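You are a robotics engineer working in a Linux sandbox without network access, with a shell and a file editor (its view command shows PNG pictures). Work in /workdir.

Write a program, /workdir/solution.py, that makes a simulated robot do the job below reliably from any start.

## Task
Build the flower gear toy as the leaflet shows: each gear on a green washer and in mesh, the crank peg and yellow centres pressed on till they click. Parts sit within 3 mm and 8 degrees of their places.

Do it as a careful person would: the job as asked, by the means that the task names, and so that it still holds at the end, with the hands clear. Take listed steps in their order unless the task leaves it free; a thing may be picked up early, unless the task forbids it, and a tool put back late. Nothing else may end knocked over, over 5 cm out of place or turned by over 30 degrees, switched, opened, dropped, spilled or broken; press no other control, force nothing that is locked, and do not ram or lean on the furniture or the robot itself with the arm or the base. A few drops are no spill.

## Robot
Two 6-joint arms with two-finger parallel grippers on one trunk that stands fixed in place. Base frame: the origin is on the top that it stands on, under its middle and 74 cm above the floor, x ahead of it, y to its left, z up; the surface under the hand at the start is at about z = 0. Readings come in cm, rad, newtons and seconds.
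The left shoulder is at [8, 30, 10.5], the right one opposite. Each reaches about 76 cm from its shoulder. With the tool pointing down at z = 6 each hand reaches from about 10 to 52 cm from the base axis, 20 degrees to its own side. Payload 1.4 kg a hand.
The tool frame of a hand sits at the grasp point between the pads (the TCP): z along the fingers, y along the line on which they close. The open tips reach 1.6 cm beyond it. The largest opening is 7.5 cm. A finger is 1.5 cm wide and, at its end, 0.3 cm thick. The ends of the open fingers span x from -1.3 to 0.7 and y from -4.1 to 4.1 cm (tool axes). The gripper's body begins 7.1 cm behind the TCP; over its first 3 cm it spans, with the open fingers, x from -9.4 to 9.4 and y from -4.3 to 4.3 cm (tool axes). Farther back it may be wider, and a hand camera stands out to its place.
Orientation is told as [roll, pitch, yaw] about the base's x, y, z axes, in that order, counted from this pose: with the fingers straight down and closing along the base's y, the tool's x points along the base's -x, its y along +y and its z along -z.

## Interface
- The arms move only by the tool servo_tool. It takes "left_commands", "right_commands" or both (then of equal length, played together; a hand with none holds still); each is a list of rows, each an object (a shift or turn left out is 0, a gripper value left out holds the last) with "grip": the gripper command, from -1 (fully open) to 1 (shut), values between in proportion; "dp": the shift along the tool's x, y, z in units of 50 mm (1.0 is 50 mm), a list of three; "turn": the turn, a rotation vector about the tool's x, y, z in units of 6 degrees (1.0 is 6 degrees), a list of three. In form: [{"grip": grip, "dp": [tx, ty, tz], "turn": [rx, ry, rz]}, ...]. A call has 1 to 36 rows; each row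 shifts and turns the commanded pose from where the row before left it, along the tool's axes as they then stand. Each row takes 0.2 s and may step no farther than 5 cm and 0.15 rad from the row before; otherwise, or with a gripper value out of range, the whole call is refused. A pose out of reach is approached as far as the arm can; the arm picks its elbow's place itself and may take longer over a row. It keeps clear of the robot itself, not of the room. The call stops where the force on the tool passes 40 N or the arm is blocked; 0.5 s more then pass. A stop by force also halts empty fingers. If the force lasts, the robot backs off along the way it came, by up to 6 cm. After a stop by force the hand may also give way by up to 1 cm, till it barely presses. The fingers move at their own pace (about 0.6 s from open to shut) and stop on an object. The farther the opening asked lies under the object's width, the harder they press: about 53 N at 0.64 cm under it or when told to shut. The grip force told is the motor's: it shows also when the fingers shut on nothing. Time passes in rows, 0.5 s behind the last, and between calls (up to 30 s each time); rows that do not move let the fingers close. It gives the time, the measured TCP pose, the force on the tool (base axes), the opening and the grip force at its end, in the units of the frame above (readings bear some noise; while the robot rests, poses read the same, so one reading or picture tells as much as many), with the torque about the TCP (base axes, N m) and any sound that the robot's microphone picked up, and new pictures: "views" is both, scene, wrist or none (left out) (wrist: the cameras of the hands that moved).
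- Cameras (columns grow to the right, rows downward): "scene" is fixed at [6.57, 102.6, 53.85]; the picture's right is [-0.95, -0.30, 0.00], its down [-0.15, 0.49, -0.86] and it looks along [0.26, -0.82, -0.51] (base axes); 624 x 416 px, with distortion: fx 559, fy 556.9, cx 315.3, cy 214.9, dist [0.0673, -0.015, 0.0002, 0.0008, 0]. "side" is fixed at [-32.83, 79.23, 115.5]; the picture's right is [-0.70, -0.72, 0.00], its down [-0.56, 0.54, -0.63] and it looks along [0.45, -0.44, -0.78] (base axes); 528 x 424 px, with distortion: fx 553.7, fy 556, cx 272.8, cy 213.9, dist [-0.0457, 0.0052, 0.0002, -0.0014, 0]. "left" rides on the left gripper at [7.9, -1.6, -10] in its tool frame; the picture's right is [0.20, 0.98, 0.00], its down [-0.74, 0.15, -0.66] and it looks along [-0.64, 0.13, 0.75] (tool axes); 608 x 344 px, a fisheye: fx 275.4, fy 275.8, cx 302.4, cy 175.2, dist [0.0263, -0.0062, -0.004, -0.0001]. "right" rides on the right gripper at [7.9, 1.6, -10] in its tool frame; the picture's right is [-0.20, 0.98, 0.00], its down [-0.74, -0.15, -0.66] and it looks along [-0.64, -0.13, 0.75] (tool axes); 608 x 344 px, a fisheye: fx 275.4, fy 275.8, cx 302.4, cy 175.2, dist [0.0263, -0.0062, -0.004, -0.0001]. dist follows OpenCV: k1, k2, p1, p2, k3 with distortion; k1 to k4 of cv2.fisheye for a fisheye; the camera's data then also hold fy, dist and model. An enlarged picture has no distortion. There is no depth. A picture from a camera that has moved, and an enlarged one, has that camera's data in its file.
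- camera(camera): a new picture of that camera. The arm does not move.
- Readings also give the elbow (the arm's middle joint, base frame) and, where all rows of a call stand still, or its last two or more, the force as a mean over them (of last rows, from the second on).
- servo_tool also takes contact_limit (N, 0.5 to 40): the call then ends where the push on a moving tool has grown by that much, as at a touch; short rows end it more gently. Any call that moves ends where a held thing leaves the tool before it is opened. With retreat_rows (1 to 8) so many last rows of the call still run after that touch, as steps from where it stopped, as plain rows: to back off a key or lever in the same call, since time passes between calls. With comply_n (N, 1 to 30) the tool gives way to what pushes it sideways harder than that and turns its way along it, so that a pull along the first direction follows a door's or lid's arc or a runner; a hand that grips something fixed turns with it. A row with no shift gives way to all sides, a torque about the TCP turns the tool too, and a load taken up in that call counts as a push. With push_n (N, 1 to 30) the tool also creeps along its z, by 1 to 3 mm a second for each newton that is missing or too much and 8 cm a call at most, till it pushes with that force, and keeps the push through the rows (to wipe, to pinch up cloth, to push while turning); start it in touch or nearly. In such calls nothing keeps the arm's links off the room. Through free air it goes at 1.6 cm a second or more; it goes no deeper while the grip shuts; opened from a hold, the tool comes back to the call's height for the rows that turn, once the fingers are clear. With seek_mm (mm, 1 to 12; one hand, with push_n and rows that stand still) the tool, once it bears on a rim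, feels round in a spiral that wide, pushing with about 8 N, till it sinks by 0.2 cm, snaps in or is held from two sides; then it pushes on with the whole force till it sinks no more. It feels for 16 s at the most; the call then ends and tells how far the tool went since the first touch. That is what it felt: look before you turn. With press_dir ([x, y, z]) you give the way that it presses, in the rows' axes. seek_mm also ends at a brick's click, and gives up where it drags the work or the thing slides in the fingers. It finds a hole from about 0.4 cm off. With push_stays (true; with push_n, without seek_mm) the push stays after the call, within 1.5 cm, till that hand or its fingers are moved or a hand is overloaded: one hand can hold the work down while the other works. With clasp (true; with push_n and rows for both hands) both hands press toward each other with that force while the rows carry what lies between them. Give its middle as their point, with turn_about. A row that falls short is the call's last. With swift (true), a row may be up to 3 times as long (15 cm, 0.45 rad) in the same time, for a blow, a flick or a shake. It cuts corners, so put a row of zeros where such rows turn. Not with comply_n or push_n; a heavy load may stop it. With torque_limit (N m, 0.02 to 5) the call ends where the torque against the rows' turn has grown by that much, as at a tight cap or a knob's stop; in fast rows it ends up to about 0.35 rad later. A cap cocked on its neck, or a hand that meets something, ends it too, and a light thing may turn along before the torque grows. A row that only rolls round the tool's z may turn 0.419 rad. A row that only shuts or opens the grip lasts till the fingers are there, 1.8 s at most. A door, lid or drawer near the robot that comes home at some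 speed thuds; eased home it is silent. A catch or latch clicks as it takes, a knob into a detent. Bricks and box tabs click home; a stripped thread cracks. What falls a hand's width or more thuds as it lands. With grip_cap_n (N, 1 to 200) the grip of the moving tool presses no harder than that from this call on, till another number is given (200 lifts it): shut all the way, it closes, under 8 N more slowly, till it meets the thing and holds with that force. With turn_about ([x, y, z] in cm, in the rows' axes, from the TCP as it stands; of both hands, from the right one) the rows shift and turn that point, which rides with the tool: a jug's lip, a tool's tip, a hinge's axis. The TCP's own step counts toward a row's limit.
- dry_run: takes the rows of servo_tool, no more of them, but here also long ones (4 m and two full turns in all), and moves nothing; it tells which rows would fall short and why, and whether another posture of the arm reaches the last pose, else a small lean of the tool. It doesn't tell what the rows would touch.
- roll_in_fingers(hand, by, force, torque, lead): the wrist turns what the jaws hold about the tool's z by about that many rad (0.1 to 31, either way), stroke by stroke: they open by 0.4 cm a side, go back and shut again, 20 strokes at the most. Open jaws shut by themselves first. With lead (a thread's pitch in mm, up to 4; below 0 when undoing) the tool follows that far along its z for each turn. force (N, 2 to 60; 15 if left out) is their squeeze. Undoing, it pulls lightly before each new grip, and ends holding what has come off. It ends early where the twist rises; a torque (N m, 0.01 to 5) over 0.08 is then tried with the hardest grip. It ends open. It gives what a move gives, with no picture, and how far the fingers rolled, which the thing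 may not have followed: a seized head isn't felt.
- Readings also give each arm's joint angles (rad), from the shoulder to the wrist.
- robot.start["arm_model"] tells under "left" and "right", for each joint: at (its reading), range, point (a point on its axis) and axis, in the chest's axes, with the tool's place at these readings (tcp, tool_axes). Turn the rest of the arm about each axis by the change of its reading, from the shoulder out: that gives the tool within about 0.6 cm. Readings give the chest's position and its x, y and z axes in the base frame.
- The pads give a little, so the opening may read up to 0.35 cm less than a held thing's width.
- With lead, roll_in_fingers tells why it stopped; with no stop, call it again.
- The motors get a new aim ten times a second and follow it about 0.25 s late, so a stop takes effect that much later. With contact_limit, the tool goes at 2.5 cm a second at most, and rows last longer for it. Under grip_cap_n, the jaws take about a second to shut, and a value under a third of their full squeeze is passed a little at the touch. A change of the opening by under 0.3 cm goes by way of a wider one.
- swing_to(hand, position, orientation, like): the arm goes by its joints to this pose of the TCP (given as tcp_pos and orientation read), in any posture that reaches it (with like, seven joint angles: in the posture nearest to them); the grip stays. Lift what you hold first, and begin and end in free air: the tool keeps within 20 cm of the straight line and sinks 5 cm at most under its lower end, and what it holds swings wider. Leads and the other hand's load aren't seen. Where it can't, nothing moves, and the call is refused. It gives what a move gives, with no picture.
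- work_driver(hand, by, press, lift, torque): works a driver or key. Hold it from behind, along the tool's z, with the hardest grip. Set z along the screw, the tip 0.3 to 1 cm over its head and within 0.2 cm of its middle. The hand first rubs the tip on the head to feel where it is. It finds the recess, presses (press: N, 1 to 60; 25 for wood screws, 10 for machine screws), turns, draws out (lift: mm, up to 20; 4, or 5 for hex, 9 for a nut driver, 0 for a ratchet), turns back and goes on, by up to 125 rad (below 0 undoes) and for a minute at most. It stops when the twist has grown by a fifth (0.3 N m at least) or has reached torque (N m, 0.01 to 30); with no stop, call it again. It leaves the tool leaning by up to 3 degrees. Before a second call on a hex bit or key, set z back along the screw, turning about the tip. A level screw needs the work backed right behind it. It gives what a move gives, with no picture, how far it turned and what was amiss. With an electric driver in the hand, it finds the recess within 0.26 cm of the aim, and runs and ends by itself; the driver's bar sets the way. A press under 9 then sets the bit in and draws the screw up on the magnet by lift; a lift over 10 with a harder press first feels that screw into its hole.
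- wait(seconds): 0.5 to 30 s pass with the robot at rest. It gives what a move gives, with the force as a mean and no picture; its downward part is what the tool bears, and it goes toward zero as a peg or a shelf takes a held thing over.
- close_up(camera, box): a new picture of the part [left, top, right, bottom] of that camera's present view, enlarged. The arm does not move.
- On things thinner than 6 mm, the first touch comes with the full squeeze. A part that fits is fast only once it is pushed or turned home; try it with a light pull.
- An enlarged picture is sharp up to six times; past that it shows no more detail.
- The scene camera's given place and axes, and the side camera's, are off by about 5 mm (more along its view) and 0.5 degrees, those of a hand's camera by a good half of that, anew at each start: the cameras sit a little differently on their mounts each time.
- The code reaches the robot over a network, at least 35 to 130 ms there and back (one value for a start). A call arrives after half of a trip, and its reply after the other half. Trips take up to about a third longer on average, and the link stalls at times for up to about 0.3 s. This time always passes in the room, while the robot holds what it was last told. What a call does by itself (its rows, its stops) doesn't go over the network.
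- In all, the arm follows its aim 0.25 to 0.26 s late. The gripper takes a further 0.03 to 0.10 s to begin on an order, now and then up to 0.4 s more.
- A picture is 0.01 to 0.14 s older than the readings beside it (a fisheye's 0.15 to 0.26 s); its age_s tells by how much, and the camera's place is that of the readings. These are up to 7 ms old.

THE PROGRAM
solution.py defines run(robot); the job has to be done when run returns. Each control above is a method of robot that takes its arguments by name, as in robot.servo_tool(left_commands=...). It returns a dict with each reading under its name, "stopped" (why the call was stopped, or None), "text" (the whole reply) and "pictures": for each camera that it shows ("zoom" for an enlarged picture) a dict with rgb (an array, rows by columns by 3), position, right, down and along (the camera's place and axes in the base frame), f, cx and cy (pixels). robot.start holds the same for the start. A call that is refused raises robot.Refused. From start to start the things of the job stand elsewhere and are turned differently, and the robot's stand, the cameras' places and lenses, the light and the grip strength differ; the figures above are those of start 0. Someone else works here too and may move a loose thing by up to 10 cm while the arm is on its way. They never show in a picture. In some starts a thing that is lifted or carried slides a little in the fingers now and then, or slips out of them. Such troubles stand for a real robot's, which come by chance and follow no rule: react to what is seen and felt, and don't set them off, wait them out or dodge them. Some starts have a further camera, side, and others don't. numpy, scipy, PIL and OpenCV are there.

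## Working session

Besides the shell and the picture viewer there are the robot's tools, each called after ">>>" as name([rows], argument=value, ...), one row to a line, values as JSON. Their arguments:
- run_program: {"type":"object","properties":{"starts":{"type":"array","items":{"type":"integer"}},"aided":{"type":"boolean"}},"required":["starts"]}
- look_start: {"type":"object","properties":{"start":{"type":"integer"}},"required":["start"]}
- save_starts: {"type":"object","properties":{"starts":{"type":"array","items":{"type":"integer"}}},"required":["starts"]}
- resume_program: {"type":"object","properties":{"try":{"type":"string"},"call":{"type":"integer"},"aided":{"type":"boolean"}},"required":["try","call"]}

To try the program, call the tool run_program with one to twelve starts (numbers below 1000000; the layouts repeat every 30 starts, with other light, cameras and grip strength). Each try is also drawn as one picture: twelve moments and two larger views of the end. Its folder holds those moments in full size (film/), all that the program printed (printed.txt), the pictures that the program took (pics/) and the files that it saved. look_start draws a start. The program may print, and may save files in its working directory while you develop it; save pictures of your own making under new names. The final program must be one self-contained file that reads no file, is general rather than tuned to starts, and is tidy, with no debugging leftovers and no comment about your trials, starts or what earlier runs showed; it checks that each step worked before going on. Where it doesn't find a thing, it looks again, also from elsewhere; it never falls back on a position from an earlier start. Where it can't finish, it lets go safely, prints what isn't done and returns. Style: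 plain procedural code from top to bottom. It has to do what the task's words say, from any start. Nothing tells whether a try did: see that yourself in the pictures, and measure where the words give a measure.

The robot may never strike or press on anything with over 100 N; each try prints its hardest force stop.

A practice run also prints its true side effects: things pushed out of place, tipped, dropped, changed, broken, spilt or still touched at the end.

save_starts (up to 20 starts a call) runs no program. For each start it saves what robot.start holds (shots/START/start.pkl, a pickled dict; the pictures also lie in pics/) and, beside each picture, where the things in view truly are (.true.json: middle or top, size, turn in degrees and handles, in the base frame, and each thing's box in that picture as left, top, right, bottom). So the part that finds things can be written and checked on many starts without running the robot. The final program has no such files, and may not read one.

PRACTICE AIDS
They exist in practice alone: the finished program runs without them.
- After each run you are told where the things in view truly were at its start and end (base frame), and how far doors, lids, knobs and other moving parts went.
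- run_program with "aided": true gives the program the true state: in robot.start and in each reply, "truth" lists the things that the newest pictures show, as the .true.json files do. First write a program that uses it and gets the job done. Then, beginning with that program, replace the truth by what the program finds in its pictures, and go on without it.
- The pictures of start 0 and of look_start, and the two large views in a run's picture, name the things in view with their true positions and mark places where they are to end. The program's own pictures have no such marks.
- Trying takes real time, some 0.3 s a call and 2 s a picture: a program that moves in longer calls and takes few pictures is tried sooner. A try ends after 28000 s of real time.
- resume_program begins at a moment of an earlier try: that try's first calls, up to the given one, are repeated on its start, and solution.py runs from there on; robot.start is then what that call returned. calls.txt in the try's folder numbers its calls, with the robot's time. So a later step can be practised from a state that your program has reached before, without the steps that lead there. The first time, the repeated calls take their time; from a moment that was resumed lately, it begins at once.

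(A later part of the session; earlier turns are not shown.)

```bash
cd /workdir; cat src/d_arm.py
```

```text
# ---------------------------------------------------------------- the arms

def arm_of(start, hand, terms):
    """An arm's dimensions. In its plane a point is the complex number height + i * reach."""
    model = start['arm_model'][hand]
    sign = np.sign(model['axis'][0][2])

    def angles(reading):
        return (np.array(reading)[JOINTS] - [0, 0, 0, 0, np.pi / 2, 0]) * [sign, 1, 1, 1, -sign, -sign]

    arm = SimpleNamespace(name=hand, side=-sign, terms=terms, way=np.zeros(6), held=None, in_step=False,
                          parked=False, aimed=None, knows_tips=False, shades=[], refused=[])
    q = angles(model['at'])
    arm.low, arm.high = np.sort([angles(ends) for ends in np.array(model['range']).T], axis=0)
    points = np.array(model['point'])[JOINTS] + start['chest position']
    axes = FLIP[:3, :3] @ model['tool_axes']
    pivot = points[5] + axes[2] * ((points[4] - points[5]) @ axes[2])
    arm.base = np.r_[points[0, :2], 0]
    arm.tool = axes @ (np.array(model['tcp']) + start['chest position'] - pivot)
    chain = (np.vstack([points[1:4], pivot]) - arm.base) @ spin(2, q[0])
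    chain = chain[:, 2] + 1j * chain[:, 0]
    arm.links = np.r_[chain[0], np.diff(chain) * np.exp(-1j * np.cumsum(q[1:4]))]
    arm.q = arm.aim = backward(arm, read_pose(start, hand))
    arm.lag = np.array([-FRICTION_LAG, FRICTION_LAG])
    arm.mount = inverse(read_pose(start, hand)) @ camera_pose(start['pictures'][hand])
    return arm


def read_pose(reply, hand):
    return frame(Rotation.from_euler('xyz', reply[hand + '_orientation']).as_matrix(), reply[hand + '_tcp_pos'])


def skeleton(arm, q):
    """Shoulder, elbow, wrist and the hand's pivot."""
    pitch = np.concatenate([np.zeros_like(q[..., :1]), np.cumsum(q[..., 1:4], -1)], -1)
    chain = np.cumsum(arm.links * np.exp(1j * pitch), -1)
    return arm.base + np.stack([chain.imag * np.cos(q[..., :1]), chain.imag * np.sin(q[..., :1]), chain.real], -1)


def forward(arm, q):
    rotation = spin(2, q[..., 0]) @ spin(1, q[..., 1:4].sum(-1) - np.pi) @ spin(0, q[..., 4]) @ spin(2, q[..., 5])
    return frame(rotation, skeleton(arm, q)[..., 3, :] + rotation @ arm.tool)


def backward(arm, pose):
    """The joint angles for a hand pose; beyond the arm's reach the elbow is stretched."""
    pivot = pose[..., :3, 3] - pose[..., :3, :3] @ arm.tool - arm.base
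    heading = np.arctan2(pivot[..., 1], pivot[..., 0])
    local = spin(2, -heading) @ pose[..., :3, :3]
    pitch = np.arctan2(local[..., 0, 2], local[..., 2, 2]) + np.pi
    shoulder, upper, fore, last = arm.links
    span = pivot[..., 2] + 1j * np.hypot(pivot[..., 0], pivot[..., 1]) - shoulder - last * np.exp(1j * pitch)
    cosine = (np.abs(span) ** 2 - abs(upper) ** 2 - abs(fore) ** 2) / (2 * abs(upper) * abs(fore))
    elbow = np.arccos(np.clip(cosine, -1, 1)) + np.angle(upper / fore)
    lift = np.angle(span / (upper + fore * np.exp(1j * elbow)))
    return np.stack([heading, lift, elbow, pitch - lift - elbow, -np.arcsin(np.clip(local[..., 1, 2], -1, 1)),
                     np.arctan2(local[..., 1, 0], local[..., 1, 1])], -1)


def hand_at(point, yaw, lean):
    """The hand leaning towards its camera's side, the pads astride a point that is level with their lowest corner."""
    corner = TIP_CORNER[0] if lean >= 0 else 0.8
    ahead = frame(position=((corner - 0.15) * np.cos(lean) ** 3, 0, 0))
    return frame(spin(2, yaw), point) @ ahead @ frame(spin(1, -lean)) @ frame(position=(-corner, 0, -TIP_CORNER[2]))


def stance(arm, heading, reach, height, turn, lean):
    heading, turn = -arm.side * heading, -arm.side * turn
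    return hand_at(arm.base + [reach * np.cos(heading), reach * np.sin(heading), height], heading + turn, lean)


# ---------------------------------------------------------------- the estimator

def begin(robot):
    job = SimpleNamespace(robot=robot, state=np.zeros(75), part=np.eye(4), grip=np.eye(4), sounds=[], missed={})
    job.loose, job.built, job.leaflet, job.walls = [], [], None, np.full((len(MAP_Y), len(MAP_X)), 99.0)
    job.arms = [arm_of(robot.start, hand, slice(15 + 30 * i, 45 + 30 * i)) for i, hand in enumerate(HANDS)]
    spread = np.r_[[0.05] * 6, DRIFT_SIZE, [0.01] * 6, [0.002] * 6, [0.4] * 3, [0.006] * 3]
    job.doubt = np.diag(np.r_[[1.0] * 15, spread, spread] ** 2)
    for arm in job.arms:
        job.state[arm.terms][PLAY] = -PLAY_WIDTH * [1, 0.3, 0.3, 0.7, 0.7, 0.5]
    job.shapes = {kind: shape_of(kind) for kind in ('board', *HEIGHT)}
    take(job, robot.start)
    return job


def bend(arm, state, q, way):
    """How far the links stand from what the motors read: offsets, sag under weight and play."""
    terms = state[arm.terms]
    pitch = np.r_[0, np.cumsum(q[1:4])]
    reach = (arm.links * np.exp(1j * pitch)).imag
    lever = np.cumsum(reach[::-1])[::-1] - arm.tool[2] * np.sin(pitch[3])
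    load = np.r_[0, lever[1:], -arm.tool[2] * np.sin(q[4]), 0] / 30
    return terms[OFFSET] + terms[DRIFT] + terms[SAG] * load + terms[PLAY] * way


def true_angles(job, arm):
    return arm.q + bend(arm, job.state, arm.q, arm.way)


def pose_of(job, what, arm=None, state=None):
    """The estimated pose of the board, a part on the table or the board, or an arm's hand, eye or held part."""
    state = job.state if state is None else state
    if what == 'board':
        return flat(*state[BOARD][:2], 0, state[BOARD][2])
    if what in ('loose', 'mounted'):
        return (np.eye(4) if what == 'loose' else pose_of(job, 'board', arm, state)) @ job.part @ twist(state[PART])
    hand = forward(arm, arm.q + bend(arm, state, arm.q, arm.way))
    if what == 'eye':
        return hand @ arm.mount @ twist(state[arm.terms][MOUNT])
    return hand @ job.grip @ twist(state[HELD]) if what == 'held' else hand


def seen(job, what, arm, state=None):
    """A pose in the frame of an arm's camera."""
    return inverse(pose_of(job, 'eye', arm, state)) @ pose_of(job, what, arm, state)


def forget(job, slot, value, spread):
    job.state[slot] = value
    job.doubt[slot, :] = job.doubt[:, slot] = 0
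    job.doubt[slot, slot] = np.diag(np.square(spread))


def let_drift(job, arm, kept):
    """Keep only a share of what is known of the drift of an arm's joints."""
    drift = np.arange(len(job.state))[arm.terms][DRIFT]
    job.state[drift] *= kept
    job.doubt[drift, :] *= kept
    job.doubt[:, drift] *= kept
    job.doubt[drift, drift] += (1 - kept ** 2) * DRIFT_SIZE ** 2


def correct(job, misses, noise):
    """An iterated Kalman step that drives misses(state), whose covariance is noise, towards zero."""
    state = job.state
    for _ in range(3):
        jacobian = slopes(misses, state)
        gain = job.doubt @ jacobian.T @ np.linalg.inv(jacobian @ job.doubt @ jacobian.T + noise)
        before, state = state, job.state - gain @ (misses(state) + jacobian @ (job.state - state))
        if np.abs(jacobian @ (state - before)).max() < 0.1 and np.abs(state - before)[15:].max() < 0.01:
            break
    keep = np.eye(len(state)) - gain @ jacobian
    job.state, job.doubt = state, keep @ job.doubt @ keep.T + gain @ noise @ gain.T


def expected(job, what, arm):
    """The pose in which a hand's camera should see a thing, and its covariance."""
    guess = seen(job, what, arm)
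    jacobian = slopes(lambda state: untwist(inverse(guess) @ seen(job, what, arm, state)), job.state)
    return guess, jacobian @ job.doubt @ jacobian.T + np.eye(6) * 1e-8


def absorb(job, what, arm, guess, doubt, found, floor):
    """Take a fit that was made with (guess, doubt) as its prior into the state."""
    noise = np.linalg.inv(np.linalg.inv(found.doubt) - np.linalg.inv(doubt) + np.eye(6) * 1e-3)
    beyond = noise @ np.linalg.solve(doubt, untwist(inverse(guess) @ found.pose))
    correct(job, lambda state: untwist(inverse(found.pose) @ seen(job, what, arm, state)) - beyond, noise + floor)


# ---------------------------------------------------------------- motion

def take(job, reply):
    """Take in a reply's readings."""
    job.reply = reply
    job.sounds += [sound for sound in ('pop', 'snap', 'click') if sound in str(reply.get('heard'))]
    for arm in job.arms:
        q = backward(arm, read_pose(reply, arm.name))
        change = q - arm.q
        arm.q, arm.way = q, np.clip(arm.way + change / PLAY_WIDTH, -1, 1)
        arm.opening = reply[arm.name + '_grip_width']
        if np.abs(change).max() > 1e-3:
            let_drift(job, arm, 0.9 * np.exp(-np.abs(change).max() / 0.3))
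        if arm.name in reply.get('pictures', {}):
            arm.picture = balanced(reply['pictures'][arm.name])


def aim_for(job, arm, true, way):
    """The joint aim that brings the links to true angles when each joint arrives turning the given way."""
    reading = true - bend(arm, job.state, true - bend(arm, job.state, true, way), way)
    return reading + np.abs(way) * np.where(way > 0, arm.lag[1], arm.lag[0])


def row_between(start, end):
    step = untwist(inverse(start @ FLIP) @ end @ FLIP)
    return {'dp': (step[:3] / 5).tolist(), 'turn': (np.degrees(step[3:]) / 6).tolist()}


def steer(job, arm, aims, pace=3.0, rest=0, opening=None, look=False, **options):
    """Go through joint aims, pace cm a row at most. Returns False if the move was stopped."""
    poses = [forward(arm, arm.aim)]
    for start, end in zip([arm.aim, *aims], aims):
        step = untwist(inverse(forward(arm, start)) @ forward(arm, end))
        count = int(np.ceil(max(np.linalg.norm(step[:3]) / pace, np.linalg.norm(step[3:]) / 0.125, 0.5)))
        while True:
            between = forward(arm, np.linspace(start, end, count + 1))
            steps = np.array([untwist(inverse(a) @ b) for a, b in zip(between, between[1:])]).reshape(-1, 2, 3)
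            if (np.linalg.norm(steps, axis=2) < [4.9, 0.145]).all():
                break
            count += 1
        poses += list(between[1:])
    poses += poses[-1:] * (rest + 2 * look)
    rows = [row_between(a, b) for a, b in zip(poses, poses[1:])]
    if opening is not None:
        rows[0]['grip'] = float(np.clip(1 - 2 * opening / WIDEST, -1, 1))
    for first in range(0, len(rows), 36):
        views = 'wrist' if look and first + 36 >= len(rows) else 'none'
        take(job, job.robot.servo_tool(**{arm.name + '_commands': rows[first:first + 36]}, views=views, **options))
        trace('call', job, arm, aims[-1] if aims else arm.aim)
        if job.reply['stopped']:
            arm.aim, arm.in_step = arm.q, False
            return False
    arm.aim = aims[-1] if aims else arm.aim
    return True


def follow(job, arm, path, **options):
    """Go through true joint angles."""
    ways = np.clip(np.diff([true_angles(job, arm), *path], axis=0) / 0.004, -1, 1)
    if not steer(job, arm, [aim_for(job, arm, true, way) for true, way in zip(path, ways)], **options):
        return False
    arm.way = np.where(np.abs(ways[-1]) == 1, ways[-1], arm.way)
    return True


def line(job, arm, pose):
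    """True joint angles along the straight line from the hand to a pose."""
    hand = pose_of(job, 'hand', arm)
    step = untwist(inverse(hand) @ pose)
    count = 1 + int(np.linalg.norm(step[:3]) / 1.5 + np.linalg.norm(step[3:]) / 0.12)
    return [backward(arm, hand @ twist(step * (k + 1) / count)) for k in range(count)]


def sinking(arm, pose):
    """The way each joint turns as the hand sinks to a pose."""
    return np.where(backward(arm, pose) - backward(arm, lifted(pose, 1)) < -1e-3, -1, 1)


def settle(job, arm, pose, **options):
    """Come down to a pose so that every joint arrives from a known side, and learn how far each one lags."""
    way = sinking(arm, pose)
    before = aim_for(job, arm, backward(arm, lifted(pose, 0.3)) - way * 0.006, -way)
    aim = aim_for(job, arm, backward(arm, pose), way)
    if not steer(job, arm, [before, before, (before + 2 * aim) / 3, aim], **{'rest': 1, **options}):
        return False
    arm.way, sides = way.astype(float), ((way + 1) // 2, range(6))
    if np.abs(aim - arm.q - arm.lag[sides]).max() < 0.014:
        arm.lag[sides] += 0.25 * (aim - arm.q - arm.lag[sides])
    return True


def sink(job, arm, pose, pace=0.4, **options):
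    """Go on straight down from a pose that the hand has settled at."""
    return steer(job, arm, [aim_for(job, arm, backward(arm, pose), sinking(arm, pose))], pace=pace, rest=2, **options)


def rise(job, arm, height, **options):
    """Go straight up, as far as that is within reach."""
    path = [q for q in line(job, arm, lifted(pose_of(job, 'hand', arm), height)) if within_reach(job, arm, q, 0.04)]
    return follow(job, arm, path or [true_angles(job, arm)], pace=1.0, **options)


def within_reach(job, arm, q, margin=0.07):
    reading = q - job.state[arm.terms][OFFSET]
    return (np.minimum(reading - arm.low, arm.high - reading).min(-1) > margin) & (reading[..., 2] > 0.35)


def get_in_step(job, arm):
    """Set the commanded pose anew, since rows only add to it. The hand has to be in free air."""
    pose = forward(arm, arm.aim)
    take(job, job.robot.swing_to(hand=arm.name, position=pose[:3, 3].tolist(),
                                 orientation=Rotation.from_matrix(pose[:3, :3]).as_euler('xyz').tolist()))
    arm.in_step = True


def close_up(job, arm, point, half, scale=28):
    """An enlarged picture round a point in the camera's frame, half cm to each side, with scale pixels to the cm."""
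    height, width = arm.picture['rgb'].shape[:2]
    size = int(np.clip(half * arm.picture['f'] / np.linalg.norm(point), 52, height // 2))
    x, y = np.clip(pixels(arm.picture, point), size, [width - size, height - size]).astype(int).tolist()
    zoom = job.robot.close_up(camera=arm.name, box=[x - size, y - size, x + size, y + size])['pictures']['zoom']
    k = min(scale * np.linalg.norm(point) / zoom['f'], 1)
    rgb = cv2.resize(zoom['rgb'].astype(np.float32), None, fx=k, fy=k, interpolation=cv2.INTER_AREA)
    return balanced({'rgb': rgb, 'f': zoom['f'] * k, 'cx': (zoom['cx'] + 0.5) * k - 0.5,
                     'cy': (zoom['cy'] + 0.5) * k - 0.5}, arm.picture['gain'])
```

```bash
cd /workdir; cat src/e_sight.py src/f_map.py
```

```text
# ---------------------------------------------------------------- measuring with the hand cameras

def sight(job, arm, picture, kind, what, start=None):
    """Fit a thing to its edges and, if enough of them are found, learn from it."""
    guess, doubt = expected(job, what, arm)
    found = fit(picture, job.shapes[kind], guess, 2 * doubt, start, None if kind == 'board' else 0.2)
    trace('sight', kind, picture, found, guess)
    if found.length < (18 if kind == 'board' else 1.2 * RADIUS[kind]):
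        return False
    floor = np.diag([0.01] * 3 + [0.0005] * 3) ** 2
    if kind != 'board':
        ray = inverse(guess)[:3, 3] / np.linalg.norm(guess[:3, 3])
        floor = np.diag([0.015] * 3 + [0.03 / RADIUS[kind]] * 2 + [0.005]) ** 2
        floor[:3, :3] += np.outer(ray, ray) * (0.5 / RADIUS[kind]) ** 2
    absorb(job, what, arm, guess, 2 * doubt, found, floor)
    return True


def see_board(job, arm):
    """Measure the board, which may have been shifted since it was last seen."""
    guess = seen(job, 'board', arm)
    pose, score = locate(arm.picture, job.shapes['board'], guess, 12, np.radians([0, -4, 4, -8, 8, -14, 14]), 0.25)
    there = locate(arm.picture, job.shapes['board'], guess, 0, [0], 0.25)[1]
    trace('board', round(score, 2), round(there, 2), untwist(inverse(guess) @ pose)[[0, 1, 5]])
    job.doubt[BOARD, BOARD] += np.diag([0.02, 0.02, 0.001]) ** 2
    if score < max(there + 0.12, 0.33):
        return there > 0.12 and sight(job, arm, arm.picture, 'board', 'board')
    if np.trace(expected(job, 'board', arm)[1][:3, :3]) < 0.5:
        shifted = pose_of(job, 'eye', arm) @ pose
        forget(job, BOARD, [*shifted[:2, 3], yaw_of(shifted)], [0.6, 0.6, 0.06])
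    return sight(job, arm, arm.picture, 'board', 'board', pose)


def see_part(job, arm, picture, kind, what, slack, play):
    """Find a part within slack and a play of turn from where it is expected, and measure it."""
    turns = np.linspace(-play, play, 1 + 2 * int(play / 0.05)) if FOLDS[kind] else [0]
    pose, score = locate(picture, job.shapes[kind], seen(job, what, arm), slack, turns)
    trace('located', kind, what, round(score, 2), untwist(inverse(seen(job, what, arm)) @ pose)[[0, 1, 5]])
    return score > 0.35 and sight(job, arm, picture, kind, what, pose)


def zoomed(job, arm, kind, what):
    middle = moved(seen(job, what, arm), [0, 0, HEIGHT[kind] / 2])
    return close_up(job, arm, middle, max(RADIUS[kind], HEIGHT[kind] / 3) + 0.9)


def see_held(job, arm):
    """Measure the part in the fingers, which may have slid since it was last seen."""
    job.doubt[HELD, HELD] += np.diag([0.08, 0.08, 0.04, 0.012, 0.012, 0.03]) ** 2
    found = see_part(job, arm, zoomed(job, arm, arm.held, 'held'), arm.held, 'held', 0.8, 0.11)
    trace('held', job, arm)
    return found


def see_mounted(job, arm, place, height_doubt):
    """Measure a part on its place: how far it stands above its seat, or None. Its turn is noted."""
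    job.part = place.pose
    forget(job, PART, 0, [0.04, 0.04, height_doubt, 0.02, 0.02, 0.2])
    picture = zoomed(job, arm, place.kind, 'mounted')
    if not see_part(job, arm, picture, place.kind, 'mounted', 1.2, np.pi / max(FOLDS[place.kind], 1)):
        return None
    arm.zoom = picture
    trace('mounted', place.kind, job.state[PART][:3], np.degrees(job.state[PART][3:]))
    place.pose = place.pose @ flat(0, 0, 0, job.state[PART][5])
    return job.state[PART][2]


def stud_turn(job, arm, picture, what):
    """The turn by whole teeth that brings the red gear's x axis to its stud, or None if the stud does not show."""
    turns, scores = np.arange(TEETH['red']) * 2 * np.pi / TEETH['red'], []
    for turn in turns:
        stud = seen(job, what, arm) @ flat(0, 0, 0, turn) @ flat(STUD_OFFSET, 0, DISC)
        points, tangents, _ = outline(shape_of('stud'), inverse(stud)[:3, 3], 0.04)
        shading = np.log(np.maximum(across(picture, stud, points, tangents, np.arange(-2, 3))[0], 0) + 20)
        scores.append(np.log(np.linalg.norm(np.diff(shading, axis=1), axis=2).max(1) + 0.01).mean())
    trace('stud', job, pose_of(job, what) @ flat(0, 0, 0, turns[np.argmax(scores)]), np.exp(scores), picture, seen(job, what, arm))
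    return turns[np.argmax(scores)] if np.diff(np.sort(scores))[-1] > 0.3 else None


def see_stud(job, arm, part):
    """Turn the loose red gear's pose so that its stud stands on the x axis."""
    job.part = flat(*part.pose[:3, 3], yaw_of(part.pose))
    forget(job, PART, 0, [0.6, 0.6, 0.005, 0.003, 0.003, 0.1])
    picture = zoomed(job, arm, 'red', 'loose')
    turn = stud_turn(job, arm, picture, 'loose') if see_part(job, arm, picture, 'red', 'loose', 0.6, 0.11) else None
    if turn is not None:
        part.pose, part.stud_seen = pose_of(job, 'loose') @ flat(0, 0, 0, turn), part.picture


def see_fingertips(job, arm):
    """Learn how the camera sits on the hand from where the wide open fingertips show. They are what stays dark."""
    corners = np.array([[TIP_CORNER[0], side * (WIDEST / 2 + TIP_CORNER[1]), TIP_CORNER[2]] for side in (1, -1)])
    picture = close_up(job, arm, moved(inverse(arm.mount), corners.mean(0)), WIDEST / 2 + 1.5, 56)
    arm.shades.append(looks('dark', hsv_of(cv2.GaussianBlur(picture['image'], (0, 0), 0.8))))
    if len(arm.shades) < 2:
        return

    def misses(state):
        return (pixels(picture, moved(seen(job, 'hand', arm, state), corners)) - spots).ravel()

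    dark = cv2.morphologyEx((np.mean(arm.shades, 0) > 0.6).astype(np.uint8), cv2.MORPH_OPEN, np.ones((3, 3)))
    span, spots = int(picture['f'] / 14), []
    for x, y in pixels(picture, moved(seen(job, 'hand', arm), corners)).astype(int):
        left, top = max(x - span, 0), max(y - span, 0)
        labels = cv2.connectedComponents(dark[top:y + 2 * span, left:x + span])[1]
        if not labels[-1].any():
            return
        rows, columns = np.nonzero(labels == np.bincount(labels[-1][labels[-1] > 0]).argmax())
        tip = rows < rows.min() + span / 4
        trace('wedge', rows.min(), round(tip.sum() / span ** 2, 3), round(np.ptp(columns[tip]) / span, 2))
        if rows.min() == 0 or np.ptp(columns[tip]) > 0.62 * span or tip.sum() < span ** 2 / 18:
            return
        spots.append([left + columns[rows < rows.min() + span / 11].mean(), top + rows.min()])
    noise, slope, miss = np.eye(4) * (span * 0.02) ** 2, slopes(misses, job.state), misses(job.state)
    trace('tips', picture, np.array(spots), miss, miss @ np.linalg.solve(slope @ job.doubt @ slope.T + noise, miss))
    if miss @ np.linalg.solve(slope @ job.doubt @ slope.T + noise, miss) < 25:
        correct(job, misses, noise)
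        arm.knows_tips = True


def find_board(job, views):
    """Search whole pictures for the board, then calibrate the arms on every picture that shows it."""
    finds = [locate(view.picture, job.shapes['board'], inverse(pose_of(job, 'eye', view)) @ flat(30, 0), 40,
                    np.radians(np.arange(0, 360, 5)), 0.4) for view in views]
    order = np.argsort([-score for _, score in finds])
    trace('finds', np.round([score for _, score in finds], 2))
    pose, score = finds[order[0]]
    if score < 0.45:
        return False
    pose = pose_of(job, 'eye', views[order[0]]) @ pose
    forget(job, BOARD, [*pose[:2, 3], yaw_of(pose)], [5, 5, 0.2])
    sightings = 0
    for index in order:
        let_drift(job, views[index], 0)
        sightings += see_board(job, views[index])
    return sightings > 0


# ---------------------------------------------------------------- what stands on the table

def from_board(job, points):
    """How far points are from the board's slab."""
    local = moved(inverse(pose_of(job, 'board')), points)
    beside = np.linalg.norm(np.maximum(np.abs(local[..., :2]) - BOARD_HALF, 0), axis=-1)
    return np.maximum(beside, local[..., 2] - BOARD_TOP)


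def from_leaflet(job, points):
    if job.leaflet is None:
        return np.full(points.shape[:-1], 99.0)
    (half, height, lean), (x, y, z) = LEAFLET, np.moveaxis(moved(inverse(job.leaflet), points), -1, 0)
    return np.max([z * np.sin(lean) - x * np.cos(lean), np.abs(y) - half, z - height], axis=0)


def from_rod(start, end, points):
    along = end - start
    share = np.clip(((points - start) * along).sum(-1) / (along ** 2).sum(-1), 0, 1)
    return np.linalg.norm(points - start - share[..., None] * along, axis=-1)


def from_posts(posts, points):
    """How far points are from upright cylinders, given as rows of x, y, radius and height."""
    x, y, radius, height = np.reshape(posts, (-1, 4)).T
    beside = np.hypot(points[..., :1] - x, points[..., 1:2] - y) - radius
    return np.maximum(beside, points[..., 2:] - height).min(-1, initial=99)


def posts_of(kind, pose):
    x, y, z = pose[:3, 3]
    if kind in GEARS:
        return [(x, y, RADIUS[kind], z + DISC), (x, y, 1.0, z + HEIGHT[kind])]
    return [(x, y, RADIUS[kind], z + HEIGHT[kind])]


def board_posts(job, skip=None):
    """The axles and the parts that have been put on, save for those that stand at skip."""
    board = pose_of(job, 'board')
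    posts = [(*moved(board, [x, y, 0])[:2], 0.4, AXLE_TOP) for x, y in AXLES]
    posts += [post for part in job.built for post in posts_of(part.kind, board @ part.pose)]
    return [post for post in posts if skip is None or apart(post, skip) > 0.5]


def loose_posts(job, skip=None):
    return [post for part in job.loose for post in posts_of(part.kind, part.pose)
            if skip is None or apart(post, skip) > 0.5]


def map_table(job, views):
    """Mark where bare wood shows, and find the leaflet as a long white edge that rises from it."""
    cells = grid(MAP_X, MAP_Y, 0)
    wood, white = np.zeros((2, *cells.shape[:2]))
    for view in views:
        eye = pose_of(job, 'eye', view)
        hsv = sampled(view.picture, moved(inverse(eye), cells))
        free = from_board(job, cells + (eye[:3, 3] - cells) * BOARD_TOP / eye[2, 3]) > 1
        weight = free * (from_board(job, cells) > 1) / np.linalg.norm(cells - eye[:3, 3], axis=-1) ** 2
        wood += weight * looks('wood', hsv)
        white += weight * looks('white', hsv)
    job.wood = wood > white / 2
    evidence = np.where(job.wood, -1, white > 0)
    around, best = grid(*[np.arange(-54, 55) * 0.5] * 2, 0), 0.25
    for yaw in np.radians(np.arange(-90, 91, 2)):
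        behind, along, _ = np.moveaxis(np.abs(around @ spin(2, yaw) - [2, 0, 0]) - [2, LEAFLET[0], 0], -1, 0)
        front = (around @ spin(2, yaw))[..., 0] < 0
        template = 1.0 * (behind < 0) * np.where(along < 0, 1, -4.0 * (along < 5)) - front * (behind < 4) * (along < 5)
        score, shift = best_match([evidence], [template])
        if score > best:
            best, job.leaflet = score, flat(*cells[len(MAP_Y) // 2, len(MAP_X) // 2, :2] + shift * 0.5, 0, yaw)
    trace('leaflet', best, job.leaflet[:2, 3], np.degrees(yaw_of(job.leaflet)))
    walls = cv2.morphologyEx(((evidence > 0) & (from_leaflet(job, cells) > 5)).astype(np.uint8), cv2.MORPH_OPEN,
                             np.ones((17, 17)))
    job.walls = cv2.distanceTransform(1 - walls, cv2.DIST_L2, 3) * 0.5
    job.evidence = evidence


def on_map(layer, points):
    rows = np.clip(np.searchsorted(MAP_Y, points[..., 1]), 0, len(MAP_Y) - 1)
    return layer[rows, np.clip(np.searchsorted(MAP_X, points[..., 0]), 0, len(MAP_X) - 1)]


def turns_of(kind):
    return np.arange(8) * np.pi / 4 / FOLDS[kind] if FOLDS[kind] else [0]


def scan(job, view):
    """Bring the list of loose parts up to date with a picture."""
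    eye = pose_of(job, 'eye', view)
    cell, steps = 0.15, np.arange(-42, 42, 0.15)
    cells = grid(steps + eye[0, 3], steps + eye[1, 3], 0.6)
    hsv = sampled(view.picture, moved(inverse(eye), cells))
    bare = looks('wood', hsv)
    for part in job.loose:
        near = np.linalg.norm(cells[..., :2] - part.pose[:2, 3], axis=-1) < RADIUS[part.kind] / 2 + 0.05 * part.range
        if near.any() and bare[near].mean() > 0.97:
            strike(job, part)
    for kind in HEIGHT:
        mask = cv2.morphologyEx(looks(kind, hsv).astype(np.uint8), cv2.MORPH_OPEN, np.ones((3, 3)))
        _, _, boxes, middles = cv2.connectedComponentsWithStats(mask)
        for box, middle in zip(boxes[1:], middles[1:]):
            spot = cells[0, 0] + [*middle * cell, 0]
            ray = np.linspace(spot, eye[:3, 3], 80)
            hidden = min(from_board(job, ray).min(), from_leaflet(job, ray).min() + 0.5,
                         from_posts(board_posts(job), ray).min()) < 0.1
            if hidden or not 1 < box[4] * cell ** 2 / RADIUS[kind] ** 2 < 7 * max(1, HEIGHT[kind] / RADIUS[kind]):
                continue
            pose, score = locate(view.picture, job.shapes[kind], inverse(eye) @ flat(*spot[:2]), 3, turns_of(kind), 0.09)
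            trace('blob', kind, spot[:2], round(score, 2), round(np.linalg.norm(pose[:3, 3])))
            if score > 0.5:
                note(job, SimpleNamespace(kind=kind, pose=eye @ pose, range=np.linalg.norm(pose[:3, 3]) / score ** 2,
                                          picture=view.picture))


def strike(job, part):
    job.missed[part.kind] = part.pose[:3, 3]
    job.loose = [other for other in job.loose if other is not part]


def note(job, part):
    """Enter a sighting in the list of loose parts, unless that part has been seen much better."""
    for known in job.loose:
        gap = apart(known.pose[:2, 3], part.pose[:2, 3])
        if known.kind == part.kind and known.picture is not part.picture and (
                part.kind not in (WASHER, CENTRE) or gap < 1 + 0.03 * (known.range + part.range)):
            if part.range < max(1.2 * known.range, 40):
                vars(known).update(vars(part))
            return
    job.loose.append(part)
```

```bash
cd /workdir; cat src/g_plan.py tmp/dbg.py tmp/ed.py
```

```text
# ---------------------------------------------------------------- planning

def hand_balls(arm, opening):
    """Balls (x, y, z, radius) in the hand's frame that stand for its fingers, body and camera."""
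    balls = [(4.4, 0, 14, 2.9), (4.4, 0, 19, 2.9), (*arm.mount[:3, 3] + [0, 0, 1], 2.2)]
    balls += [(x, y, z, 0.5) for x in (-0.2, 4.4, 8.9) for y in (-3.8, 0, 3.8) for z in (5.5, 10.5)]
    for z, radius in zip(np.linspace(-1.6, 4.5, 8), np.linspace(0.15, 0.75, 8)):
        back = np.interp(z, *FINGER_BACK)
        balls += [(x, side * (opening / 2 + radius), z + radius, radius) for side in (1, -1)
                  for x in np.linspace(TIP_CORNER[0] + radius, back - radius, 3 + int(back / 2))]
    return np.array(balls)


def placed(arm, q, balls):
    """The middles and radii of the hand's balls and of the wrist's motor, for rows of joint angles."""
    poses = forward(arm, q)
    motor = skeleton(arm, q)[:, 3] + spin(2, q[:, 0]) @ spin(1, q[:, 1:4].sum(1) - np.pi) @ [7, 0, 1]
    points = balls[:, :3] @ poses[:, :3, :3].transpose(0, 2, 1) + poses[:, None, :3, 3]
    return np.hstack([points, motor[:, None]]), np.r_[balls[:, 3], 3.5]


def room(job, arm, q, balls, posts):
    """The hand's clearance from what stands on the table."""
    points, radii = placed(arm, q, balls)
    return (np.min([from_board(job, points), from_posts(posts, points), from_leaflet(job, points) - 1,
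                    on_map(job.walls, points) - 2], axis=0) - radii).min(1)


def elbow_room(job, arm, q, balls):
    """The hand's rough clearance from its own arm, the mast and the other arm at rest."""
    reading = q - job.state[arm.terms][OFFSET]
    (points, radii), joints = placed(arm, reading, balls), skeleton(arm, reading)[:, :, None]
    other = other_arm(job, arm)
    rest = stance(other, *PARKED)
    chain = [other.base, *skeleton(other, backward(other, rest))]
    rods = [(arm.base, joints[:, 0], 6.5), (joints[:, 0], joints[:, 1], 3.5), (*MAST, 6), (chain[-1], rest[:3, 3], 10)]
    rods += [(a, b, 7) for a, b in zip(chain, chain[1:])]
    return (np.min([from_rod(a, b, points) - radius for a, b, radius in rods], axis=0) - radii).min(1)


def other_arm(job, arm):
    return job.arms[arm.name == HANDS[0]]


def strain(job, arm, poses, balls, posts):
    """The cost of hand poses: infinite out of reach or in collision, and rising as room runs short."""
    q = backward(arm, poses)
    cost, reached = np.full(len(q), np.inf), within_reach(job, arm, q)
    if reached.any():
        things, robot = room(job, arm, q[reached], balls, posts), elbow_room(job, arm, q[reached], balls)
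        tight = 3 * np.maximum(1 - things, 0) ** 2 + 0.15 * np.maximum(2.5 - robot, 0) ** 2
        cost[reached] = np.where((things > 0.08) & (robot > -2), tight, np.inf)
    for refused in arm.refused:
        cost += 4 * (np.abs(q - refused).max(1) < 0.14)
    return cost


def heading_of(arm, point):
    return np.arctan2(point[1] - arm.base[1], point[0] - arm.base[0])


def best_yaw(job, arm, kind, point, lean, rise, yaws=None):
    """The cheapest hand yaw, and its cost, for holding a part at a point and some way above it."""
    heading = heading_of(arm, point)
    yaws = heading + np.radians(np.arange(-110, 111, 10)) if yaws is None else np.array(yaws)
    posts = board_posts(job, point) + loose_posts(job, point)
    poses = hand_at(np.add(point, [0, 0, GRIP_LEVEL[kind]]), yaws, lean)
    cost = 0.3 * wrapped(yaws - heading) ** 2
    for height, opening in ((0, WIDTH[kind]), (0, OPENING[kind]), (rise, OPENING[kind])):
        cost += strain(job, arm, lifted(poses, height + 0.4 * (point[2] > 0)), hand_balls(arm, opening), posts) / 2
    return cost.min(), yaws[cost.argmin()]


def grip_yaws(part):
    """The hand yaws at which the pads meet a washer's petal squarely, or pass the red gear's stud."""
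    if part.kind == WASHER:
        return yaw_of(part.pose) + np.pi / 2 + np.arange(10) * np.pi / 5
    if getattr(part, 'stud_seen', None) is part.picture:
        return yaw_of(part.pose) + np.radians([0, -8, 8, 150, 165, 180, 195, 210])
    return None


def free_spots(job, kind):
    """Points of bare table with room for a part and the fingers, those handiest for both arms first."""
    spots = grid(np.arange(0, 55, 3.0), np.arange(-45, 46, 3.0), 0).reshape(-1, 3)
    spare = np.min([from_board(job, spots), from_posts(loose_posts(job), spots), from_leaflet(job, spots) - 5], axis=0)
    bare = on_map(job.wood, spots[:, None] + ring(RADIUS[kind] + 1, RADIUS[kind] + 1, 0, count=12)).all(1)
    reaches = np.array([np.linalg.norm(spots - arm.base, axis=1) for arm in job.arms])
    cost = reaches.max(0) + 2 * np.maximum(28 - reaches.min(0), 0) + 2 * np.maximum(25 - spots[:, 0], 0) - 2 * np.minimum(spare, 7)
    order = np.argsort(cost)
    return spots[order][(bare & (spare > RADIUS[kind] + 2.2))[order]]


def plan_for(job, part, place):
    """The cheapest way to bring a part to its place: straight there, or to a spot from where that is possible."""
    kind, ways = part.kind, [(arm, lean) for arm in job.arms for lean in LEANS]
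    lift, target = HEIGHT[kind] - GRIP_LEVEL[kind] + 1.4, seat_of(job, place)[:3, 3]
    picks = [best_yaw(job, arm, kind, part.pose[:3, 3], lean, lift, grip_yaws(part)) for arm, lean in ways]
    pick = np.array([cost + 2 * abs(lean) + 0.4 * (part.picture is not arm.picture)
                     for (cost, _), (arm, lean) in zip(picks, ways)])
    finish = np.array([best_yaw(job, arm, kind, target, lean, AXLE_TOP + 1 - target[2])[0] + 12 * lean ** 2
                       if -0.3 < lean < 0.4 else np.inf for arm, lean in ways])
    costs, spot = pick + finish, None
    for candidate in free_spots(job, kind)[:24] if costs.min() > finish.min() + pick.min() + 2 else []:
        there = np.array([best_yaw(job, arm, kind, candidate, lean, lift)[0] for arm, lean in ways])
        relayed = pick + there + (there + finish).min() + 2
        if relayed.min() < costs.min() and apart(candidate, part.pose[:2, 3]) > 4:
            costs, spot = relayed, candidate
    best = costs.argmin()
    return SimpleNamespace(cost=costs[best], arm=ways[best][0], lean=ways[best][1], yaw=picks[best][1], spot=spot)


def seat_of(job, place):
    return pose_of(job, 'board') @ place.pose


def grip_of(job):
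    return job.grip @ twist(job.state[HELD])


def travel_height(job):
    return max(post[3] for post in board_posts(job)) + 1.5


def balls_with_load(job, arm):
    balls = hand_balls(arm, max(arm.opening, 2))
    if arm.held is None:
        return balls
    rim = np.vstack([ring(r, r, 0.3, count=12) for r in np.arange(RADIUS[arm.held] - 0.3, 0, -1.2)])
    return np.vstack([balls, np.c_[moved(grip_of(job), rim), np.full(len(rim), 0.3)]])


def raised(job, arm, q, balls, posts, height, farthest):
    """Joint angles like q with the hand brought up to a height, drawn in or leaning back where it has to."""
    pose = forward(arm, q)
    tips = moved(pose, TIP_MIDDLE)
    outward = flat(*tips, heading_of(arm, tips))
    reach = apart(tips, arm.base)
    pulls, leans = (part.ravel() for part in np.meshgrid([0, 2, 5, 9, 14, -3, -7, -12], [0, 0.15, 0.3, 0.5]))
    shifts = np.outer(pulls + max(reach - farthest, 0), [-1, 0, 0])
    poses = outward @ frame(spin(1, -leans), shifts) @ inverse(outward) @ pose
    lowest = (poses[:, 2, :3] @ balls[:, :3].T - balls[:, 3]).min(1) + poses[:, 2, 3]
    poses[:, 2, 3] += np.maximum(height - lowest, 0)
    return backward(arm, poses[np.argmin(strain(job, arm, poses, balls, posts) + np.abs(pulls) / 8 + 2 * leans)])


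def allowed(job, arm, path, last):
    """Whether the robot would follow true joint angles to the last without falling short."""
    samples = [*path[::len(path) // 24 + 1][1:], path[-1], last]
    poses = forward(arm, np.array([arm.aim, *(aim_for(job, arm, true, np.zeros(6)) for true in samples)]))
    rows = [row_between(a, b) for a, b in zip(poses, poses[1:])]
    text = job.robot.dry_run(**{arm.name + '_commands': rows})['text']
    if not text.startswith('every row is in reach'): trace('dry run:', text[:200])
    return text.startswith('every row is in reach')


def go(job, arm, pose, onward=None, **options):
    """Travel to a pose by a route that keeps clear of everything, if the onward pose can be reached from there."""
    if not arm.in_step:
        get_in_step(job, arm)
    balls, posts = balls_with_load(job, arm), board_posts(job) + loose_posts(job)
    start, goal = true_angles(job, arm), backward(arm, pose)
    last = goal if onward is None else backward(arm, onward)
    for above, farthest in ((None, 99), (0, 99), (2.5, 99), (0, 40), (2.5, 30)):
        if above is None and np.linalg.norm(pose[:3, 3] - forward(arm, start)[:3, 3]) > 12:
            continue
        route = [start, goal]
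        if above is not None:
            route[1:1] = [raised(job, arm, q, balls, posts, travel_height(job) + above, farthest) for q in route]
        path = np.vstack([np.linspace(a, b, 2 + int(np.abs(b - a).max() / 0.03)) for a, b in zip(route, route[1:])])
        clear = room(job, arm, path, balls, posts)
        if clear.min() > min(clear[0], clear[-1], 1.1) - 0.15 and allowed(job, arm, path, last):
            trace('go', above, farthest, clear[[0, -1]], round(clear.min(), 2))
            corners = [b for a, b in zip(route, route[1:]) if np.abs(b - a).max() > 0.005 or b is goal]
            if follow(job, arm, corners, **{'rest': 1, **options}) and np.abs(arm.aim - arm.q).max() < 0.045:
                return True
            arm.aim, arm.in_step = arm.q, False
            break
    trace('! go failed', arm.name, pose[:3, 3], clear[[0, -1]], clear.min())
    if arm.held is None or holding(arm):
        arm.refused.append(last)
    return False


def holding(arm):
    return arm.held is not None and abs(arm.opening - WIDTH[arm.held] + 0.15) < 0.45


def look_at(job, arm, point, yaw, lean, opening):
    """Look at a point from back along the hand's axis, as near to a given yaw and lean as there is room for."""
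    choices = [(turn, tilt, back) for turn in (0, -0.3, 0.3, -0.7, 0.7, -1.2, 1.2, -2, 2)
               for tilt in (lean, 0, 0.2, 0.4, 0.6, 0.8) for back in (0, 3, 8, 16)]
    poses = np.array([hand_at(point, yaw + turn, tilt) @ flat(0, 0, (travel_height(job) - point[2]) / np.cos(tilt) + back)
                      for turn, tilt, back in choices])
    wish = np.abs(np.subtract(choices, [0, lean, 0])) @ [1, 2, 0.2]
    for _ in range(3):
        cost = wish + strain(job, arm, poses, hand_balls(arm, opening), board_posts(job) + loose_posts(job))
        if cost.min() < np.inf and go(job, arm, poses[cost.argmin()], opening=opening, look=True):
            return True
    return False




import pickle, os, traceback
np.set_printoptions(precision=2, suppress=True, linewidth=200)
TRACE = []
def slim(p): return {k: np.clip(v + 0.5 * (v.dtype != np.uint8), 0, 255).astype(np.uint8) if k == 'rgb' else v for k, v in p.items() if k != 'image'}
def truth(job, name, p):
    T = [t for t in job.reply.get('truth', []) if name in t['name']]
    return min(T, key=lambda t: apart(t['centre'], p)) if T else None
NAME = {WASHER: 'washer', CENTRE: 'centre', PEG: 'peg', **dict.fromkeys(GEARS, 'petal gear')}
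def trace(tag, *a):
    n = len(TRACE)
    if tag == 'call':
        job, arm, aim = a; r = job.reply; h = arm.name
        print('      . %.0fs c%d %s lag %s w %.2f F %s' % (r['time_s'], CALLS[0], h[0], ((aim - arm.q) * 1e3).round().astype(int), arm.opening, np.round(r.get(h + '_mean force', r[h + '_wrist_force']), 0)), r['stopped'] or '', {k: v for k, v in r.items() if not k.startswith(('left', 'right', 'chest', 'stops so')) and k not in ('truth', 'pictures', 'text', 'time_s', 'stopped')} or '')
        if r['stopped']: print('!! stopped', r['time_s'], 'c%d' % CALLS[0], r['stopped'][:110], arm.held)
        if r['time_s'] > CALLS[1] + 330 or r['time_s'] > 1400: raise SystemError('time')
    elif tag == 'sight':
        kind, picture, found, guess = a
        d = untwist(inverse(guess) @ found.pose)
        print('  #%d sight %s len %.1f share %.2f noise %.2f d' % (n, kind, found.length, found.share, getattr(found, 'noise', 0)), d[:3] * 10, np.degrees(d[3:]))
        TRACE.append((tag, kind, slim(picture), found.pose, guess, found.length, found.share))
    elif tag == 'tips':
        picture, spots, miss, chi = a
        print('  #%d tips' % n, miss, 'chi %.1f' % chi)
        TRACE.append((tag, slim(picture), spots, miss))
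    elif tag == 'held':
        job, arm = a; G = hand_at([0, 0, GRIP_LEVEL[arm.held]], 0, arm.lean) @ grip_of(job)
        print('   held', arm.held, G[:3, 3], np.degrees([np.arcsin(-G[1, 2]), np.arcsin(G[0, 2]), yaw_of(G)]))
    elif tag == 'stud':
        job, world, scores, picture, pose = a; t = truth(job, 'petal gear', world[:2, 3])
        print('  #%d stud' % n, (scores / np.median(scores)), 'yaw - true', t and round(np.degrees(wrapped(yaw_of(world) - np.radians(t['yaw'])))))
        TRACE.append(('sight', 'red', slim(picture), pose, pose, scores, 'stud'))
    elif tag == 'placed':
        CALLS[1] = a[0].reply['time_s']
        job, place, height = a; t = truth(job, NAME[place.kind], seat_of(job, place)[:2, 3])
        print('== placed', place.kind, '%.0fs' % job.reply['time_s'], height if height is None else round(height, 2), 'turn', round(np.degrees(wrapped(yaw_of(place.pose) - place.turn)), 1), 'true', t and (t['centre'], t['tilt'], t['yaw']))
    elif tag == 'blob': pass
    elif tag[0] == '!': print(tag, *a)
    else: print('  ', tag, *a)
CALLS = [0, 0]
class Counted:
    def __init__(self, robot): self.robot = robot; self.start = robot.start; self.Refused = robot.Refused
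    def __getattr__(self, name):
        def call(**k):
            CALLS[0] += 1
            return getattr(self.robot, name)(**k)
        return call
_log = open('log.txt', 'w')
_print = print
def print(*a):
    _print(*a, file=_log, flush=True)
    if str(a[0]).startswith(('Not done', 'Done', '!!')): _print(*a)
_run = run
def run(robot):
    try: _run(Counted(robot))
    except SystemError: print('!! cut off')
    except Exception: print('!!', traceback.format_exc()[-700:])
    finally: pickle.dump(TRACE, open('trace.pkl', 'wb'))
import re
def sub(f,a,b,n=1):
    p='/workdir/src/'+f if '/' not in f else f
    s=open(p).read();assert s.count(a)>=1,(f,a);open(p,'w').write(s.replace(a,b) if n==0 else s.replace(a,b,n))
def fn(f,name,new):
    p='/workdir/src/'+f;s=open(p).read()
    m=re.search(r'^def %s\(.*?(?=^\S|\Z)'%name,s,re.S|re.M);assert m,(f,name)
    open(p,'w').write(s[:m.start()]+(new.strip('\n')+'\n\n\n' if new.strip() else '')+s[m.end():])
```

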